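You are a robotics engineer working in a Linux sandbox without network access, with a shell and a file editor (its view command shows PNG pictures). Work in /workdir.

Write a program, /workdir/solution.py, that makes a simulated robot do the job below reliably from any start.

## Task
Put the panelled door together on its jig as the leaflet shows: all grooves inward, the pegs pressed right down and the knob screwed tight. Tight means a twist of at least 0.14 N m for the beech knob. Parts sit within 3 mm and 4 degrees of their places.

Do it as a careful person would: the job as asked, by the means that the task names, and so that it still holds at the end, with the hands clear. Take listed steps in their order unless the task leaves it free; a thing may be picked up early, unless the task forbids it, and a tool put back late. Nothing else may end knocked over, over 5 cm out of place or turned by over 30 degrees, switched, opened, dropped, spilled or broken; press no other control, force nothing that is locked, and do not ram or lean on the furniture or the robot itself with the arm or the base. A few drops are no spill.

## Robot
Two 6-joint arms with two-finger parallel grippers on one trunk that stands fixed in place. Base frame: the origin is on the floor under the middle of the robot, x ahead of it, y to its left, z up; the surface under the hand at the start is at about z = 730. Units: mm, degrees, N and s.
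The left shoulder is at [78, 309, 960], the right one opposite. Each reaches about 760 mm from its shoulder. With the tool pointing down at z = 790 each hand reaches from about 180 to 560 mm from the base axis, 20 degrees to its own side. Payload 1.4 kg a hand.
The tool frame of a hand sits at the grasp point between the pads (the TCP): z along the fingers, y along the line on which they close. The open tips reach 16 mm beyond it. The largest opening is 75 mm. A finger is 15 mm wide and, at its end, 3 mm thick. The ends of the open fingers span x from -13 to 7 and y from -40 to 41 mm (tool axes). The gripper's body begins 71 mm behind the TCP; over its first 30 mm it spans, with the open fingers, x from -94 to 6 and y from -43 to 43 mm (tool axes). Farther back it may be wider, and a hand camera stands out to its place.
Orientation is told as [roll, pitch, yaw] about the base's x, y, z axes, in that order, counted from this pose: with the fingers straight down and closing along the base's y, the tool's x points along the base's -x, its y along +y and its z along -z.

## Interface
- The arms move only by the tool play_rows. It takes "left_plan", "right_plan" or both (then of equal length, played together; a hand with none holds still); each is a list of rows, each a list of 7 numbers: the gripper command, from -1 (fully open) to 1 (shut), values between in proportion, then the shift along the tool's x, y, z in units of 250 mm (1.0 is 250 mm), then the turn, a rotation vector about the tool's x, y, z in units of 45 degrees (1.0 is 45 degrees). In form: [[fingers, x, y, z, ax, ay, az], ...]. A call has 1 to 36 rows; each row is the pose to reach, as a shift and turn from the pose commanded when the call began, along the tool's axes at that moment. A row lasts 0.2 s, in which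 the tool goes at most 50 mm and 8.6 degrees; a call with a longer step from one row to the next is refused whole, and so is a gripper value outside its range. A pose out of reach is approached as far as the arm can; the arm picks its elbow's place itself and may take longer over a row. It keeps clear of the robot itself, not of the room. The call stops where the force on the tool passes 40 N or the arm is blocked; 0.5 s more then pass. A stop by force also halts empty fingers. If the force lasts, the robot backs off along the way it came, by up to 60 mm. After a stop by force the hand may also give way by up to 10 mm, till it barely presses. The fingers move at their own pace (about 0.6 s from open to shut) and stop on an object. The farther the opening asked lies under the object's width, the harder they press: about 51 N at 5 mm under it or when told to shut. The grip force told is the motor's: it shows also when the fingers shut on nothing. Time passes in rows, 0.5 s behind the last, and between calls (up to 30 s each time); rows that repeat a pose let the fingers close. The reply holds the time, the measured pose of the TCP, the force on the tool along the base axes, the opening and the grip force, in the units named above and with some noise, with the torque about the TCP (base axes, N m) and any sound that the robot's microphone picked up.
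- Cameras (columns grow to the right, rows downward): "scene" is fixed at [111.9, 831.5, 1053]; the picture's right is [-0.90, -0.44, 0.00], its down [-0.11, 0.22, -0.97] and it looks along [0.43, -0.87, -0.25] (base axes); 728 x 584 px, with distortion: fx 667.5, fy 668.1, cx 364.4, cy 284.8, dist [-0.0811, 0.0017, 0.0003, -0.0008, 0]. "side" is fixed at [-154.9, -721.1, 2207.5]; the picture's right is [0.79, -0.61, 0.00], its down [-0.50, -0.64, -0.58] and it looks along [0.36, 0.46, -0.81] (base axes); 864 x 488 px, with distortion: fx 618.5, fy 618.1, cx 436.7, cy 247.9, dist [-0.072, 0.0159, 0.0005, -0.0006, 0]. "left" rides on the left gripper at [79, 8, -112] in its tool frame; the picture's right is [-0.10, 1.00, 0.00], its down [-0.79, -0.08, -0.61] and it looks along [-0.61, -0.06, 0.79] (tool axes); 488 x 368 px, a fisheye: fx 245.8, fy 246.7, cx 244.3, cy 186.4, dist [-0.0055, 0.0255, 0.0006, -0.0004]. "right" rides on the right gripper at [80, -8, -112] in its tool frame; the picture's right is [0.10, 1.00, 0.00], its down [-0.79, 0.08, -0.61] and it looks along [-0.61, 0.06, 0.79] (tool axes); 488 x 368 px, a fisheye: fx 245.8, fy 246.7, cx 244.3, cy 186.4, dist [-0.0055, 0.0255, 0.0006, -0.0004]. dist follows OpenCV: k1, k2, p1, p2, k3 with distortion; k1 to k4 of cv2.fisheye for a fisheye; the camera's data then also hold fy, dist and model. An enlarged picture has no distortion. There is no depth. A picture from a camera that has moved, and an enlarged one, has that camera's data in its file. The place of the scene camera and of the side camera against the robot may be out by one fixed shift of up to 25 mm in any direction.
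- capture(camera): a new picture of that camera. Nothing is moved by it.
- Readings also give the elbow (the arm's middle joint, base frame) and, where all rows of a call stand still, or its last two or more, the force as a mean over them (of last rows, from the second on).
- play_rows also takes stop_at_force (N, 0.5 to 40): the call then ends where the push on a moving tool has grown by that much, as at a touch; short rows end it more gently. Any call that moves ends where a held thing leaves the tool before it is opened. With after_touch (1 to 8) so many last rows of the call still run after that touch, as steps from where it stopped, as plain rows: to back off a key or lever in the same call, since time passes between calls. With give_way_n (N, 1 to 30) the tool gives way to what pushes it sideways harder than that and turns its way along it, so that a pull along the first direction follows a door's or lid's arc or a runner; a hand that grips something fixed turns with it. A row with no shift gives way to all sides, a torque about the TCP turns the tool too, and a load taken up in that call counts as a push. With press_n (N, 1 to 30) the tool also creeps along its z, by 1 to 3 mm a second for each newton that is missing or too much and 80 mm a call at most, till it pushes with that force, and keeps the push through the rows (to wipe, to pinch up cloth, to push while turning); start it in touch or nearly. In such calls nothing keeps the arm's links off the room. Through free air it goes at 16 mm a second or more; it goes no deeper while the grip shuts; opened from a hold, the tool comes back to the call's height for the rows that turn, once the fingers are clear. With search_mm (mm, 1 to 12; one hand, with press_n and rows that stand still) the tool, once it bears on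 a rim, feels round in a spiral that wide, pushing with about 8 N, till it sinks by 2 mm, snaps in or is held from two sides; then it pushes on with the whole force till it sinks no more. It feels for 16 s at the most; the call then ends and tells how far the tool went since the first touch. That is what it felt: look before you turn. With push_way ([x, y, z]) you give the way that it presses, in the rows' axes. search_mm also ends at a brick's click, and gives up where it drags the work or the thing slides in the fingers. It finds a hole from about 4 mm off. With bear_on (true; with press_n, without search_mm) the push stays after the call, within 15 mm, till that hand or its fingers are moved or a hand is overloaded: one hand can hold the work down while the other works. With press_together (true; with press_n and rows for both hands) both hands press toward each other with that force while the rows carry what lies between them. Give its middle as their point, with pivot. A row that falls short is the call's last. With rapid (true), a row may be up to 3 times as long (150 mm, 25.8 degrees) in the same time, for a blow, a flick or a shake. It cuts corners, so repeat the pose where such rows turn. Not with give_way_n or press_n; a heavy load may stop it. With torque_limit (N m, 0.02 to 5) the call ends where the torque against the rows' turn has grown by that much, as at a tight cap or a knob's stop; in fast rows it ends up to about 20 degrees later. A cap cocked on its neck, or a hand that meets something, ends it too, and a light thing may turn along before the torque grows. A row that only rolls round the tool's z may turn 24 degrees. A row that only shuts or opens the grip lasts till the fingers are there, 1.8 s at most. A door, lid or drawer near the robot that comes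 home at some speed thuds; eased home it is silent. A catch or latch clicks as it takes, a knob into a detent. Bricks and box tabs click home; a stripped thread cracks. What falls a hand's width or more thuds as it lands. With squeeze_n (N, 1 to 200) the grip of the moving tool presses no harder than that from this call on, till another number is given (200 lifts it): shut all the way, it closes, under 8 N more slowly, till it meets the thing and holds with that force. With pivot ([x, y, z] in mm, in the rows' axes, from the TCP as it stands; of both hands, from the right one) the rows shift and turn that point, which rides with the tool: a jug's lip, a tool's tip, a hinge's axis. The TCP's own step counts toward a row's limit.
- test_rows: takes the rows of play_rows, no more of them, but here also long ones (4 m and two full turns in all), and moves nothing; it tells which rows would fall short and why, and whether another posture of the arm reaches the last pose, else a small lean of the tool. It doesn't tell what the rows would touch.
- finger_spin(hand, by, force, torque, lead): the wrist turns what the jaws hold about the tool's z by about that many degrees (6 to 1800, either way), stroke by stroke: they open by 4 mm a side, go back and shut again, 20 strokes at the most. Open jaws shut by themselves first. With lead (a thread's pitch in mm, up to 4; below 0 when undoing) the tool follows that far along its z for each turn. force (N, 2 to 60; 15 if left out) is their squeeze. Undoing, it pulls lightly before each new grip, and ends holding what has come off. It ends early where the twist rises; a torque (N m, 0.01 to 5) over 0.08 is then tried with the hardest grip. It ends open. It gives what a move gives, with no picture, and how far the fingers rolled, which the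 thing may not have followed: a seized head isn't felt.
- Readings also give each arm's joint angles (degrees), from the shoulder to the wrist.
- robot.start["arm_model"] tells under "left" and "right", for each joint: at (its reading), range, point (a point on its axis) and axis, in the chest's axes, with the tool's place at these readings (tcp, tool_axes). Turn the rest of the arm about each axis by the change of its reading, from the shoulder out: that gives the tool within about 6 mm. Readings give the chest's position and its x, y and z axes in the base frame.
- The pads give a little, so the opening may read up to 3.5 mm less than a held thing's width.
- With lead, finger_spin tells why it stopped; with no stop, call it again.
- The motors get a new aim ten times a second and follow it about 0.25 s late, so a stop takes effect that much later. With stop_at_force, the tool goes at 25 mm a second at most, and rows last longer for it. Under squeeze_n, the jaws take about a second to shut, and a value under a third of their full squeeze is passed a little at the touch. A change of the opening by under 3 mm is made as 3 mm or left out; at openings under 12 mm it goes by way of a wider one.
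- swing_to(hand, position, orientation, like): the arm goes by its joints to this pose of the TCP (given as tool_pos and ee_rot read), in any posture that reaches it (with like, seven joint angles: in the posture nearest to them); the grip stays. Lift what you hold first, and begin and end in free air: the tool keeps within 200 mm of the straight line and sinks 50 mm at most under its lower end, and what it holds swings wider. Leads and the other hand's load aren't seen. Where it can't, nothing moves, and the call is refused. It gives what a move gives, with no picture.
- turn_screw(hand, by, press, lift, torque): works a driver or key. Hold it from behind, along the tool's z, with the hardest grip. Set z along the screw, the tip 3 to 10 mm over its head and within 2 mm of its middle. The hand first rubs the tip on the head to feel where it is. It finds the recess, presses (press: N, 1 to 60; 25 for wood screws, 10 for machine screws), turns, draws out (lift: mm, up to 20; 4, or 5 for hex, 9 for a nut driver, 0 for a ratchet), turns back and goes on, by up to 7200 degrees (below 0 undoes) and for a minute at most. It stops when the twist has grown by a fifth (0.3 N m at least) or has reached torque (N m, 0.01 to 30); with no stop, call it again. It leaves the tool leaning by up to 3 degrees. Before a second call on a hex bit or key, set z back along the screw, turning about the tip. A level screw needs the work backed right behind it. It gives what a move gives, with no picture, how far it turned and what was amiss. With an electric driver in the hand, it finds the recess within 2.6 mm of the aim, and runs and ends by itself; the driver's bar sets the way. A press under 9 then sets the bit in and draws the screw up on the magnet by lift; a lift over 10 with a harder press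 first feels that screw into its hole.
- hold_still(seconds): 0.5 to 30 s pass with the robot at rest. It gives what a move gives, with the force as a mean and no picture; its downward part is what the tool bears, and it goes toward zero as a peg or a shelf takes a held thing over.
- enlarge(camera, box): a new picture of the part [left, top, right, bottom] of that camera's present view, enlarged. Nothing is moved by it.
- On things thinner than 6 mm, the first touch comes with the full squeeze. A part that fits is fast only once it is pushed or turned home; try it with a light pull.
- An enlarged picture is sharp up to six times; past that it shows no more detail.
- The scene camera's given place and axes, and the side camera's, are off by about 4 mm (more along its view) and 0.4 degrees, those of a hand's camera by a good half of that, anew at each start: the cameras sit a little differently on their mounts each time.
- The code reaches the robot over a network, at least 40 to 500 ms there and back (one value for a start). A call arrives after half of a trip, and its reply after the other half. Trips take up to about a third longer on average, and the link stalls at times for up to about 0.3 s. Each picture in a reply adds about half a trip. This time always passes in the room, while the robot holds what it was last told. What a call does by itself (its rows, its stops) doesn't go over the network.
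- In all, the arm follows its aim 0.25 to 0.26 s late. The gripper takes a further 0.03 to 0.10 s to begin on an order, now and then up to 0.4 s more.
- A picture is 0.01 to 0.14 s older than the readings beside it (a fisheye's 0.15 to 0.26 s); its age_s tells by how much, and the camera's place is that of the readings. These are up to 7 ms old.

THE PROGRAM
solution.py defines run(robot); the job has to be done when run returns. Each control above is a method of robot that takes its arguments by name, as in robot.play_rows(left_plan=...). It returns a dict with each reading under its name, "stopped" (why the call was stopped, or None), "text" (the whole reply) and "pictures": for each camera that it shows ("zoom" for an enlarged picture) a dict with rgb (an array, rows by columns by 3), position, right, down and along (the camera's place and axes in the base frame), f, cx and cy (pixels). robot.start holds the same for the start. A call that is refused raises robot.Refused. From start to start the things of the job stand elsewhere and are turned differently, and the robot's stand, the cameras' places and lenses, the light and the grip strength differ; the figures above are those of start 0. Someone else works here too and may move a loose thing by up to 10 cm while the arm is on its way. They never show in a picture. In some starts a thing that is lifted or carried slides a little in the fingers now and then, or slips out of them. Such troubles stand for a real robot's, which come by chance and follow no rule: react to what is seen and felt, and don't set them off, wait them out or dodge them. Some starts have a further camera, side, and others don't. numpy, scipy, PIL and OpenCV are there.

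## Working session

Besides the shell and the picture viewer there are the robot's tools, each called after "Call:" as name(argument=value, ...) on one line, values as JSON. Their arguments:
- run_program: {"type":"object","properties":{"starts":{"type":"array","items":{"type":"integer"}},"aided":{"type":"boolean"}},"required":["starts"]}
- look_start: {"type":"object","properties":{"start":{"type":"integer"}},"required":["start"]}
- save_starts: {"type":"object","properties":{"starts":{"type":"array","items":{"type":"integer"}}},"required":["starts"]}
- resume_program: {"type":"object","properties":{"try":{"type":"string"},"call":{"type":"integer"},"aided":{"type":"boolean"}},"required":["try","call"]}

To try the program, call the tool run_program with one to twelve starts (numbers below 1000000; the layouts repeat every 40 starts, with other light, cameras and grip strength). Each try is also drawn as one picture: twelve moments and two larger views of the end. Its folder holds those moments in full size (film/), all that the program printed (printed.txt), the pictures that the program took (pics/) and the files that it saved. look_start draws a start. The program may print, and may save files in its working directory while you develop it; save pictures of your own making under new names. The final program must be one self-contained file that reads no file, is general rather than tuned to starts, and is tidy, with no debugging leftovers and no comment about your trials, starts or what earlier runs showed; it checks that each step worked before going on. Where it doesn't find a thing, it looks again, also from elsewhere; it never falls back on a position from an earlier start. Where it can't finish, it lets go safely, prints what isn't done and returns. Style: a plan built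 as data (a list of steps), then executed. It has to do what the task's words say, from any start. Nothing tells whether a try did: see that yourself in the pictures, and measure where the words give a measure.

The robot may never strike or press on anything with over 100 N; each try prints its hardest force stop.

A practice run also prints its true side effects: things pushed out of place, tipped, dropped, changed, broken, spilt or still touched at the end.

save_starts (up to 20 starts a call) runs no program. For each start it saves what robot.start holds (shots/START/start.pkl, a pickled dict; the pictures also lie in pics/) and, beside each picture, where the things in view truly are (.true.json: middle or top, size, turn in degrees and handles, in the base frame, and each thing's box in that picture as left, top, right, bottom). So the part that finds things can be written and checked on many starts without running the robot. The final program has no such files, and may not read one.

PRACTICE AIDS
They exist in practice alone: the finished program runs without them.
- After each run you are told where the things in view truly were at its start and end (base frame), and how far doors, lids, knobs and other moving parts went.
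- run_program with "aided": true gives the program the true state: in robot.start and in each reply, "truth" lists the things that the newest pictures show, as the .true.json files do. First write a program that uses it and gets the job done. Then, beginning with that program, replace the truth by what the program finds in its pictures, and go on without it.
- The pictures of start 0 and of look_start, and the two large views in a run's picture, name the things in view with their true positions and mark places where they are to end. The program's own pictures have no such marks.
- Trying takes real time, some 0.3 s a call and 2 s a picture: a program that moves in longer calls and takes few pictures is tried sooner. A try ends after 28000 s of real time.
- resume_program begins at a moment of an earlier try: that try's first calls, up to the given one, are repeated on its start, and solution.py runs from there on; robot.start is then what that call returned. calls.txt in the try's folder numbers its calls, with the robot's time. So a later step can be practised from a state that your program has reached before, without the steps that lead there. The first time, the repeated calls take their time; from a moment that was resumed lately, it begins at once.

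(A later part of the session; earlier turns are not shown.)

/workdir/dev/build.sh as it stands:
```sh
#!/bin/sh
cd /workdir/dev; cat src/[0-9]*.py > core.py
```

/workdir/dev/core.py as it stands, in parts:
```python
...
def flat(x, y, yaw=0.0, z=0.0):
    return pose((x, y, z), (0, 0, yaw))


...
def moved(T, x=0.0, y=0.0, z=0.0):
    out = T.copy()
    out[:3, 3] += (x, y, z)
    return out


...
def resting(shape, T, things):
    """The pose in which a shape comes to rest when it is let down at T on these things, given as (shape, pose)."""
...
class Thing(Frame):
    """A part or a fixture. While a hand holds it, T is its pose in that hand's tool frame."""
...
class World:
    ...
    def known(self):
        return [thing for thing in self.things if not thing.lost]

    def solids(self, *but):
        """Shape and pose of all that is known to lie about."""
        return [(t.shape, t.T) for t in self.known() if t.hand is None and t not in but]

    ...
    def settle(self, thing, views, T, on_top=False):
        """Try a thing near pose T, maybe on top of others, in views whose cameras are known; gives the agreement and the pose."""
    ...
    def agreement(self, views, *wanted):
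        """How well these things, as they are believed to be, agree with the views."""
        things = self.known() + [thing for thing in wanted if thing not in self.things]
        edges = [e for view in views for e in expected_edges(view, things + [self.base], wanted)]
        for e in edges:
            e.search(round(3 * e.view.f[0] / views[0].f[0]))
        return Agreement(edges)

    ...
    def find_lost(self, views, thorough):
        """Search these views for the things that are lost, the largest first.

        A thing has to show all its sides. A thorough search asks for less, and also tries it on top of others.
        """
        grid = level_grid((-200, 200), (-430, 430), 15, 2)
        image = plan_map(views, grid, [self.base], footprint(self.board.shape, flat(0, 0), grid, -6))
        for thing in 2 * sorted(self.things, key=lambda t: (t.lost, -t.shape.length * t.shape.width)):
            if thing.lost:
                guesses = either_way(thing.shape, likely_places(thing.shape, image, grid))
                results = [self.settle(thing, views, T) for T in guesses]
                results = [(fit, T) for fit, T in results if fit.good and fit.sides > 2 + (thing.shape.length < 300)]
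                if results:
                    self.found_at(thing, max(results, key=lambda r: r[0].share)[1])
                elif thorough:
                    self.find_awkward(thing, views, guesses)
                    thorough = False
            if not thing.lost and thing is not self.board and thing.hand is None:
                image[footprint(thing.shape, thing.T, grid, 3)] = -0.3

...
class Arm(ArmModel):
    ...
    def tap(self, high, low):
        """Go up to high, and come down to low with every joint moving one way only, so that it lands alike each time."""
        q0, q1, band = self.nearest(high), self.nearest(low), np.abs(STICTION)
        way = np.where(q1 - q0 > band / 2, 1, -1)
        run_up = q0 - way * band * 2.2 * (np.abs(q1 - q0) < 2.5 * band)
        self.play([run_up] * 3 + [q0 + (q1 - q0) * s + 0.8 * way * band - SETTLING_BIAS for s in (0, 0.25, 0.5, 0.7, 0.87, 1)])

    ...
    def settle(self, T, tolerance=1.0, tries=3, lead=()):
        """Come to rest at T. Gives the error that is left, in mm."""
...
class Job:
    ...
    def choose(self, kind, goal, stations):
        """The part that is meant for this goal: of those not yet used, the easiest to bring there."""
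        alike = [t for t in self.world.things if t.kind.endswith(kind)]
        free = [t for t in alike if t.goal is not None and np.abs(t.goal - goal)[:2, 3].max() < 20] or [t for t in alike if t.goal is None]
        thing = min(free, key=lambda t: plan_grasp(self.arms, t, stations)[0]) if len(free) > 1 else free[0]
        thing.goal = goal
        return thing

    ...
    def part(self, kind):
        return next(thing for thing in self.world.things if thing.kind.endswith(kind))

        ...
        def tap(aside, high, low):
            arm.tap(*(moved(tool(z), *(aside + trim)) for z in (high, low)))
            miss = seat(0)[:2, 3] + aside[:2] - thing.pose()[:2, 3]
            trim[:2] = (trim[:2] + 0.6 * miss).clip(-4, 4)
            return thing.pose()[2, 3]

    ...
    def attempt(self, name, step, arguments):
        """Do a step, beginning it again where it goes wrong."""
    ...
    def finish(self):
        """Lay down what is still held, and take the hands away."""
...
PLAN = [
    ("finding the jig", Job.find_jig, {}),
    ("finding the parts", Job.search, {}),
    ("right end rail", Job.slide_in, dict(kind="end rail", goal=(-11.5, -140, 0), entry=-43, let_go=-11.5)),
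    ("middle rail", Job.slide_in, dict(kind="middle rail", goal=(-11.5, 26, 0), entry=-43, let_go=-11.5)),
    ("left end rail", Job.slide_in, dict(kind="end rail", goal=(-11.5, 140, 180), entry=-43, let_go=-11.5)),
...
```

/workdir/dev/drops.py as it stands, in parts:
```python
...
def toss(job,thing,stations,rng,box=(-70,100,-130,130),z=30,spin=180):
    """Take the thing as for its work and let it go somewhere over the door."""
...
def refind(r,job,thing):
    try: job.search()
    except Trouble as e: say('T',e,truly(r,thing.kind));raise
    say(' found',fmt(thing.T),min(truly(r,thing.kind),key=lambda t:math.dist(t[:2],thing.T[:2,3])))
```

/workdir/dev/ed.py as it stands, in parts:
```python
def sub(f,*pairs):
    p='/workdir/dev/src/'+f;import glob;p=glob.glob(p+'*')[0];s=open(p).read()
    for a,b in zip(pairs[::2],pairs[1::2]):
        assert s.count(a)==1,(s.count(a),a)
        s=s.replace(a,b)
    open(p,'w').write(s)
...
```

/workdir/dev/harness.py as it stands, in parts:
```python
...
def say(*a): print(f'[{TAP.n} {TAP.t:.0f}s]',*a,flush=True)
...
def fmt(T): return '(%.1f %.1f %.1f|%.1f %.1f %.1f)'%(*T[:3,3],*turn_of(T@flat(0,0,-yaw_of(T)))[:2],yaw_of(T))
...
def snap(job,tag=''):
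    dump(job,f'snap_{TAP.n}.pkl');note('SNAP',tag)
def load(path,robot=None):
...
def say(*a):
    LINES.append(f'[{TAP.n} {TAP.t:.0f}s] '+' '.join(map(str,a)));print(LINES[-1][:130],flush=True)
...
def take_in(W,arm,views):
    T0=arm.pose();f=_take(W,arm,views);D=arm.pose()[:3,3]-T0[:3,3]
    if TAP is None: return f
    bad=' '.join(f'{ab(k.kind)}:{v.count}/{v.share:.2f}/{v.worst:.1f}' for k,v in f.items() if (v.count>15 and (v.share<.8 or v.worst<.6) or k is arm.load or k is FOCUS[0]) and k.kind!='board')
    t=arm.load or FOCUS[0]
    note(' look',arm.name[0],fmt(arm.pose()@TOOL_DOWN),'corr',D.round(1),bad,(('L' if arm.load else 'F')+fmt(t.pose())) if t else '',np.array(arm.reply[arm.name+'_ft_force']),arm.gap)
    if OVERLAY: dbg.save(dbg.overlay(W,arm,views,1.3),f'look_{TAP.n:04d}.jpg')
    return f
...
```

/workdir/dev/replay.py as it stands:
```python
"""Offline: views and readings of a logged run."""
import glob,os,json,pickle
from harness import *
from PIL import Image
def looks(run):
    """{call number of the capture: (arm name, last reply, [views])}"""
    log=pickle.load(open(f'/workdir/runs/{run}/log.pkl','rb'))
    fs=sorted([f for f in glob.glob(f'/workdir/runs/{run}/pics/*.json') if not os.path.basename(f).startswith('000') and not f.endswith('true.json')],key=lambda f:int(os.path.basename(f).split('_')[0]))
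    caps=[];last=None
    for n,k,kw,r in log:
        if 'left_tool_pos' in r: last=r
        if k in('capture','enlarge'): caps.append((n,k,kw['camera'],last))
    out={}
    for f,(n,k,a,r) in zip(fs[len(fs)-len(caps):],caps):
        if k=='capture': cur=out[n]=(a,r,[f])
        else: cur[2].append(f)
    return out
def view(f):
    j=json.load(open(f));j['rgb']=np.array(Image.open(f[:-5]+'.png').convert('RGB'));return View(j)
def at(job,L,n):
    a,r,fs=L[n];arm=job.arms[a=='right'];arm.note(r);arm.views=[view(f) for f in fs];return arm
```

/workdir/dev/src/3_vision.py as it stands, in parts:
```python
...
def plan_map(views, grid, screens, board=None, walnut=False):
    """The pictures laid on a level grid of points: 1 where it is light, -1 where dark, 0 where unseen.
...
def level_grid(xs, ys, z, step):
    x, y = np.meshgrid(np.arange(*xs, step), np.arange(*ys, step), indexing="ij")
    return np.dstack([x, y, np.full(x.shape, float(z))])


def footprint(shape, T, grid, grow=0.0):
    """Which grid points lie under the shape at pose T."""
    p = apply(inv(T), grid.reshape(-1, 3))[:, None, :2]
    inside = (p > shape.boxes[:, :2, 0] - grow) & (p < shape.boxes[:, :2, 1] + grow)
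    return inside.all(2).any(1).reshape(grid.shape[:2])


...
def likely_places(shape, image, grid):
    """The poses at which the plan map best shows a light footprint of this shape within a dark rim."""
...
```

```bash
cd /workdir; ls runs/057*/snap*; sed -n '/tossed short muntin at (-33/,$p' runs/057*/trace.txt | cut -c1-200 | head -30; cat > /tmp/b1.py <<'E'
import sys;sys.path.insert(0,'/workdir/dev')
from replay import *
import harness;harness.TAP=None
run='057_start327';L=looks(run)
job=load(f'/workdir/runs/055_start327/snap_278.pkl');W=job.world
t=job.part('short muntin');t.lost=True
V=[]
for n in sorted(L):
    if n>360: break
    arm=at(job,L,n);W.take_in(arm,arm.views)
    if n in (299,315,331,343,346,348,351):
        v=arm.views
        grid = level_grid((-200, 200), (-430, 430), 15, 2)
        image = plan_map(v, grid, [W.base], footprint(W.board.shape, flat(0, 0), grid, -6))
        for o in W.known():
            if o is not W.board: image[footprint(o.shape, o.T, grid, 3)] = -0.3
        wo=W.agreement(v,*W.known()).score
        print(n,len(v))
        for T in likely_places(t.shape,image,grid):
            for top in (0,1):
                fit,U=W.settle(t,v,T,top);print('    ',top,fmt(U),fit.count,round(fit.share,2),round(fit.worst,2),fit.sides,fit.good,W.agreement(v,*W.known(),Thing(t.kind,U)).score-wo,fmt(resting(t.shape,U,W.solids(t))))
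E
OMP_NUM_THREADS=1 python3 /tmp/b1.py
```

```text
runs/057_start327/snap_474.pkl
[341 955s] tossed short muntin at (-33.2 114.4 34.0|7.8 -1.0 -49.2)
[343 963s]  look l (-18.8 130.7 147.7|0.1 0.3 89.5) corr [-0.6 -1.2  0.3] sm:0/0.00/0.0 F(-24.1 116.8 0.0|0.0 0.0 -49.0) [ 0.   0.3 -0.4] 59.4
[343 963s]  found (-45.5 100.1 0.0|0.0 0.0 152.2) (-44, 102, 22, 25)
[343 963s] > pick short muntin left off9 tilt0
[346 974s]  look l (-35.1 96.5 50.6|-0.0 -0.5 -27.0) corr [ 0.2  0.3 -0.1] sm:64/0.66/0.1 F(-47.3 98.7 0.0|0.0 0.0 155.0) [-1.2  0.7  0.3] 36.1
[346 974s] < pick False
[348 982s]  look l (-41.8 138.2 144.4|-10.0 0.4 89.2) corr [-0.4 -0.7  0.3] sm:0/0.00/0.0 F(-47.2 98.7 0.0|0.0 0.0 155.0) [-0.1 -0.3 -0.8] 36.1
[348 982s] > pick short muntin left off9 tilt-8
[351 993s]  look l (-37.2 96.9 50.5|-3.5 -7.7 -26.5) corr [ 0.1  0.2 -0. ] sm:68/0.71/0.3 F(-47.7 98.8 0.0|0.0 0.0 154.9) [ 0.8 -0.4  1. ] 36.1
[357 1010s] < pick False
[357 1010s] > pick short muntin left off17 tilt-16
[360 1016s]  look l (-35.7 91.5 45.6|-6.6 -14.4 -24.9) corr [-1.3 -2.  -0.7] er:78/0.44/0.4 sm:56/0.59/0.1 sp:28/0.82/0.6 F(-43.3 98.4 0.0|0.0 0.0 154.5) [ 0.6 -0.8  0.2] 41.4
[360 1016s] < pick False
[362 1024s]  look l (-37.3 139.2 145.9|-10.1 0.5 89.9) corr [-0.1  0.1  0.2] er:86/0.60/0.4 sm:0/0.00/0.0 F(-43.3 98.4 0.0|0.0 0.0 154.5) [ 0.9 -1.  -0.1] 41.4
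[364 1033s]  look l (-25.2 93.1 152.7|0.0 -0.3 0.4) corr [ 0.5  0.6 -0. ] er:87/0.56/0.4 sm:0/0.00/0.0 lp:57/0.74/0.2 F(-43.3 98.4 0.0|0.0 0.0 154.5) [-0.4  0.  -0.5] 41.4
[366 1043s]  look l (6.1 134.4 206.9|-9.9 0.6 89.8) corr [-0.1 -0.3 -0.3] hs:17/0.71/1.0 er:85/0.68/0.5 sm:0/0.00/0.0 F(-43.3 98.5 0.0|0.0 0.0 154.5) [-1.2 -1.1 -0.9] 41.4
[370 1062s]  look r (-6.7 -186.8 197.6|25.2 -0.5 89.6) corr [-0.2 -0.5  0.7] er:48/0.77/0.7 sm:0/0.00/0.0 F(-43.3 98.5 0.0|0.0 0.0 154.5) [-1.   0.3 -0.3] 0.0
[373 1078s]  look l (-7.0 303.8 215.3|-0.2 -0.1 -89.8) corr [ 0.1 -0.2  0.6] sm:0/0.00/0.0 F(-43.3 98.5 0.0|0.0 0.0 154.5) [ 0.2  0.4 -0.6] 41.4
[373 1078s] > pick short muntin left off-17 tilt0
[376 1089s]  look l (-67.5 76.3 48.4|32.7 -17.1 -27.9) corr [ 1.3 -0.3 -1.7] er:75/0.60/0.4 sm:57/0.51/0.2 F(-44.1 99.5 11.6|31.8 -15.8 154.0) [0.1 1.  0.4] 41.4
[376 1089s] < pick False
[378 1098s]  look l (-39.3 139.1 143.4|-9.8 0.5 89.5) corr [-0.3 -0.8  0.3] er:86/0.62/0.4 sm:0/0.00/0.0 F(-44.1 99.5 11.6|31.8 -15.8 154.0) [0.3 0.5 0.7] 41.4
[380 1107s]  look l (-26.4 94.2 151.8|0.2 -0.3 0.4) corr [0.1 0.6 0.1] er:87/0.59/0.4 sm:0/0.00/0.0 lp:57/0.82/0.5 F(-44.1 99.5 11.6|31.8 -15.8 154.0) [ 0.7 -0.4  0.3] 41.4
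[382 1117s]  look l (5.1 134.4 206.5|-10.0 0.4 89.9) corr [-0.4 -0.7 -0.2] hs:17/0.65/1.0 er:85/0.67/0.5 sm:0/0.00/0.0 F(-44.1 99.5 11.6|31.8 -15.8 154.0) [-0.1 -0.9 -0.9] 41.4
[385 1135s]  look r (-4.7 -185.9 197.9|25.1 -0.5 89.7) corr [-0.1 -0.3  0.6] sm:0/0.00/0.0 F(-44.1 99.5 11.7|31.8 -15.8 154.0) [ 0.3 -0.1  0.3] 0.0
[388 1151s]  look l (-7.4 303.5 217.5|-0.1 -0.4 -89.8) corr [0.1 0.1 0.7] ks:39/0.85/0.2 sm:0/0.00/0.0 F(-44.1 99.5 11.7|31.8 -15.8 154.0) [-1.1 -0.7 -0.4] 41.4
[391 1166s]  look r (-57.7 -267.6 202.6|-9.5 -15.4 91.1) corr [-0.5  1.2 -0.4] sm:0/0.00/0.0 F(-44.1 99.5 11.7|31.8 -15.8 154.0) [0.1 0.2 0.2] 0.0
[394 1182s]  look l (-89.6 103.1 181.3|-0.3 -0.2 0.2) corr [ 0.4  0.6 -0.1] er:74/0.46/0.1 sm:0/0.00/0.0 F(-44.1 99.5 11.7|31.8 -15.8 154.0) [-0.1  0.6  0. ] 41.4
[396 1189s]  look l (34.8 98.3 171.9|-0.2 -25.4 -0.2) corr [-1.3 -2.7  0.5] sm:0/0.00/0.0 lp:47/0.72/0.6 F(-44.1 99.5 11.6|31.8 -15.8 154.0) [-0.6  0.9 -0.2] 41.4
[399 1206s]  look r (-89.9 -103.5 180.5|0.4 -0.2 -0.3) corr [ 0.4  0.2 -0.1] er:88/0.75/0.6 sm:0/0.00/0.0 F(-44.1 99.5 11.7|31.8 -15.8 154.0) [-0.5 -0.5  0.5] 0.0
299 1
315 1
     0 (-54.4 92.2 0.0|0.0 0.0 18.5) 72 1.0 1.0 4 True 71.0 (-54.4 92.2 0.0|0.0 0.0 18.5)
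     1 (-54.6 92.2 0.0|0.0 0.0 18.5) 71 1.0 1.0 4 True 71.0 (-54.6 92.2 0.0|0.0 0.0 18.5)
     0 (-54.5 92.3 0.0|0.0 0.0 18.7) 71 1.0 1.0 4 True 71.0 (-54.5 92.3 0.0|0.0 0.0 18.7)
     1 (-54.3 92.0 0.0|0.0 0.0 18.8) 71 1.0 1.0 4 True 71.0 (-54.3 92.0 0.0|0.0 0.0 18.8)
     0 (-54.5 92.3 0.0|0.0 0.0 18.8) 71 1.0 1.0 4 True 71.0 (-54.5 92.3 0.0|0.0 0.0 18.8)
     1 (-54.4 92.0 0.0|0.0 0.0 18.7) 71 1.0 1.0 4 True 71.0 (-54.4 92.0 0.0|0.0 0.0 18.7)
331 1
343 1
     0 (-45.6 100.1 0.0|0.0 0.0 152.3) 62 0.87 0.71 4 True 54.0 (-45.6 100.1 10.9|23.7 -2.2 152.3)
     1 (-44.3 106.0 12.5|25.1 -0.6 150.8) 79 0.95 0.88 4 True 83.0 (-44.3 106.0 12.6|24.6 -0.2 150.8)
     0 (-45.2 99.9 0.0|0.0 0.0 152.0) 62 0.85 0.57 4 True 51.5 (-45.2 99.9 10.9|23.7 -2.3 152.0)
     1 (-44.2 106.1 12.3|25.8 -0.8 150.8) 79 0.99 0.96 4 True 90.5 (-44.2 106.1 12.6|24.6 -0.2 150.8)
     0 (-45.5 100.2 0.0|0.0 0.0 152.2) 62 0.87 0.71 4 True 54.0 (-45.5 100.2 10.9|23.7 -2.2 152.2)
     1 (-44.1 106.3 12.4|25.9 -1.0 150.5) 78 0.96 0.9 4 True 86.5 (-44.1 106.3 12.6|24.6 -0.4 150.5)
346 1
     0 (-43.1 97.1 0.0|0.0 0.0 155.1) 64 0.67 0.4 4 False 23.5 (-43.1 97.1 9.8|32.3 -13.5 155.1)
     1 (-45.8 107.1 13.8|26.2 -2.3 151.0) 86 0.72 0.64 4 True 39.5 (-45.8 107.1 12.9|27.6 -3.0 151.0)
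348 1
     0 (-47.0 100.1 0.0|0.0 0.0 152.9) 61 0.82 0.43 4 True 47.0 (-47.0 100.1 10.0|31.9 -14.5 152.9)
     1 (-45.1 106.4 12.4|24.8 -0.0 151.2) 80 0.98 0.9 4 True 81.5 (-45.1 106.4 12.6|24.6 -0.1 151.2)
     0 (-46.9 100.3 0.0|0.0 0.0 152.8) 61 0.8 0.29 4 False 47.0 (-46.9 100.3 10.0|31.9 -14.5 152.8)
     1 (-45.2 106.4 12.4|24.5 0.2 151.0) 80 0.91 0.6 4 True 74.0 (-45.2 106.4 12.6|24.6 -0.1 151.0)
     0 (-46.9 100.2 0.0|0.0 0.0 152.8) 61 0.8 0.29 4 False 42.0 (-46.9 100.2 10.0|31.9 -14.5 152.8)
     1 (-45.1 106.3 12.4|24.8 -0.0 151.3) 81 0.95 0.8 4 True 84.0 (-45.1 106.3 12.6|24.6 -0.0 151.3)
351 1
     0 (-41.5 96.1 0.0|0.0 0.0 154.4) 60 0.77 0.58 3 True 28.5 (-41.5 96.1 9.8|32.2 -13.9 154.4)
     1 (-46.9 107.6 14.1|26.6 -2.5 150.9) 85 0.74 0.38 4 True 40.0 (-46.9 107.6 12.9|27.6 -3.1 150.9)
```

```bash
cd /workdir; cat dev/ed.py | head -20; python3 - <<'E'
import sys;sys.path.insert(0,'/workdir/dev')
from ed import *
sub('4',"results = [self.settle(thing, views, T) for T in guesses]\n                results = [(fit, T) for fit, T in results if fit.good and fit.sides > 2",
"results = [self.settle(thing, views, T, on_top) for T in guesses for on_top in {False, bool(thing.trail)}]\n                results = [(fit, T) for fit, T in results if fit.good and fit.sides > 2")
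E
sh dev/build.sh; cat > solution.py <<'E'
import sys;sys.path.insert(0,'/workdir/dev')
from drops import *
import drops
def run(robot):
    r=tap(robot,278);job=load('/workdir/runs/055_start327/snap_278.pkl',r);rng=np.random.default_rng(6);core.TRIES=5;drops.B=(485,5)
    try:
        for k in (8,9,10):
            a=PLAN[k][2];goal=flat(*a['goal']);st=[moved(goal,x-goal[0,3]) for x in (a['entry'],a['let_go'])]
            t=job.choose(a['kind'],goal,st)
            for _ in range(5):
                toss(job,t,st,rng,box=(-80,70,-150,150),z=34,spin=60);refind(r,job,t)
            job.attempt(*PLAN[k])
    except Trouble as e: say('TROUBLE',e)
    finally: snap(job);job.finish();finish()
E
```

```text
def sub(f,*pairs):
    p='/workdir/dev/src/'+f;import glob;p=glob.glob(p+'*')[0];s=open(p).read()
    for a,b in zip(pairs[::2],pairs[1::2]):
        assert s.count(a)==1,(s.count(a),a)
        s=s.replace(a,b)
    open(p,'w').write(s)
def between(f,a,b,new):
    import glob;p=glob.glob('/workdir/dev/src/'+f+'*')[0];s=open(p).read();assert s.count(a)==1,(s.count(a),a);i=s.index(a);j=s.index(b,i+len(a)) if b else len(s);open(p,'w').write(s[:i]+new+s[j:])
```

Call:
resume_program(try="055_start327", call=278, aided=true)

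```text
start 327: the program ran to its end; ended at 1214 s after 104 calls; force stops 0; side effects: none; picture: runs/058_start327/film.png
truly, at the start (base frame, mm): knob stile middle [632.0, 5.0, 766.0], turned -90.0 degrees; end rail middle [547.0, 227.0, 760.0], turned -90.0 degrees; end rail middle [547.0, 367.0, 760.0], turned -90.0 degrees; middle rail middle [547.0, 297.0, 760.0], turned -90.0 degrees; long muntin middle [409.0, 295.0, 760.0], turned -90.0 degrees; short muntin middle [347.0, 275.0, 760.0], turned -90.0 degrees; long panel middle [613.0, -280.0, 759.0], turned -90.0 degrees; short panel middle [437.0, -227.0, 759.0], turned -90.0 degrees; long panel middle [526.0, -280.0, 759.0], turned -90.0 degrees; short panel middle [437.0, -344.0, 759.0], turned -90.0 degrees; walnut peg middle [357.0, -200.0, 769.0], turned -90.0 degrees; walnut peg middle [357.0, -238.0, 769.0], turned -90.0 degrees; walnut peg middle [357.0, -276.0, 769.0], turned -90.0 degrees; walnut peg middle [357.0, -314.0, 769.0], turned -90.0 degrees; beech knob middle [357.0, -367.0, 765.0], turned -90.0 degrees; door jig board middle [485.0, 5.0, 747.0], turned -90.0 degrees
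truly, at the end (base frame, mm): knob stile middle [632.0, 5.0, 766.0], turned -90.0 degrees; end rail middle [473.0, -134.0, 760.0], turned -91.0 degrees; end rail middle [474.0, 146.0, 760.0], turned 90.0 degrees; middle rail middle [473.0, 33.0, 760.0], turned -91.0 degrees; long muntin middle [474.0, -49.0, 760.0], turned -90.0 degrees; short muntin middle [412.0, 95.0, 765.0], turned 171.0 degrees; long panel middle [613.0, -280.0, 759.0], turned -90.0 degrees; short panel middle [513.0, 88.0, 759.0], turned 90.0 degrees; long panel middle [512.0, -50.0, 759.0], turned -90.0 degrees; short panel middle [437.0, -344.0, 759.0], turned -90.0 degrees; walnut peg middle [357.0, -200.0, 769.0], turned -90.0 degrees; walnut peg middle [357.0, -238.0, 769.0], turned -90.0 degrees; walnut peg middle [357.0, -276.0, 769.0], turned -90.0 degrees; walnut peg middle [357.0, -314.0, 769.0], turned -90.0 degrees; beech knob middle [357.0, -367.0, 765.0], turned -90.0 degrees
[289 786s] tossed short muntin at (14.9 52.3 34.0|-6.7 -0.6 -110.7)
[302 843s]  found (18.8 50.4 20.1|-2.3 -0.5 -113.2) (17, 51, 30, 2)
[315 890s] tossed short muntin at (-72.2 105.1 34.0|6.9 6.2 7.6)
[340 1016s]  found (-69.9 103.3 0.0|0.0 0.0 172.8) (-74, 90, 15, 90)
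[381 1205s] T take not found: short muntin
[381 1205s] TROUBLE not found: short muntin
real 398 s
```

```bash
cd /workdir; sh dev/build.sh; mkdir -p dev/bak/l; cp dev/src/*.py dev/bak/l/; cp solution.py dev/exp_toss.py; cp dev/core.py solution.py; OMP_NUM_THREADS=1 python3 -c "import solution; print(len(solution.PLAN))"; grep -n "on_top in {False" solution.py | cut -c1-150; ls runs | tail -3
```

```text
20
1036:                results = [self.settle(thing, views, T, on_top) for T in guesses for on_top in {False, bool(thing.trail)}]
056_start327
057_start327
058_start327
```

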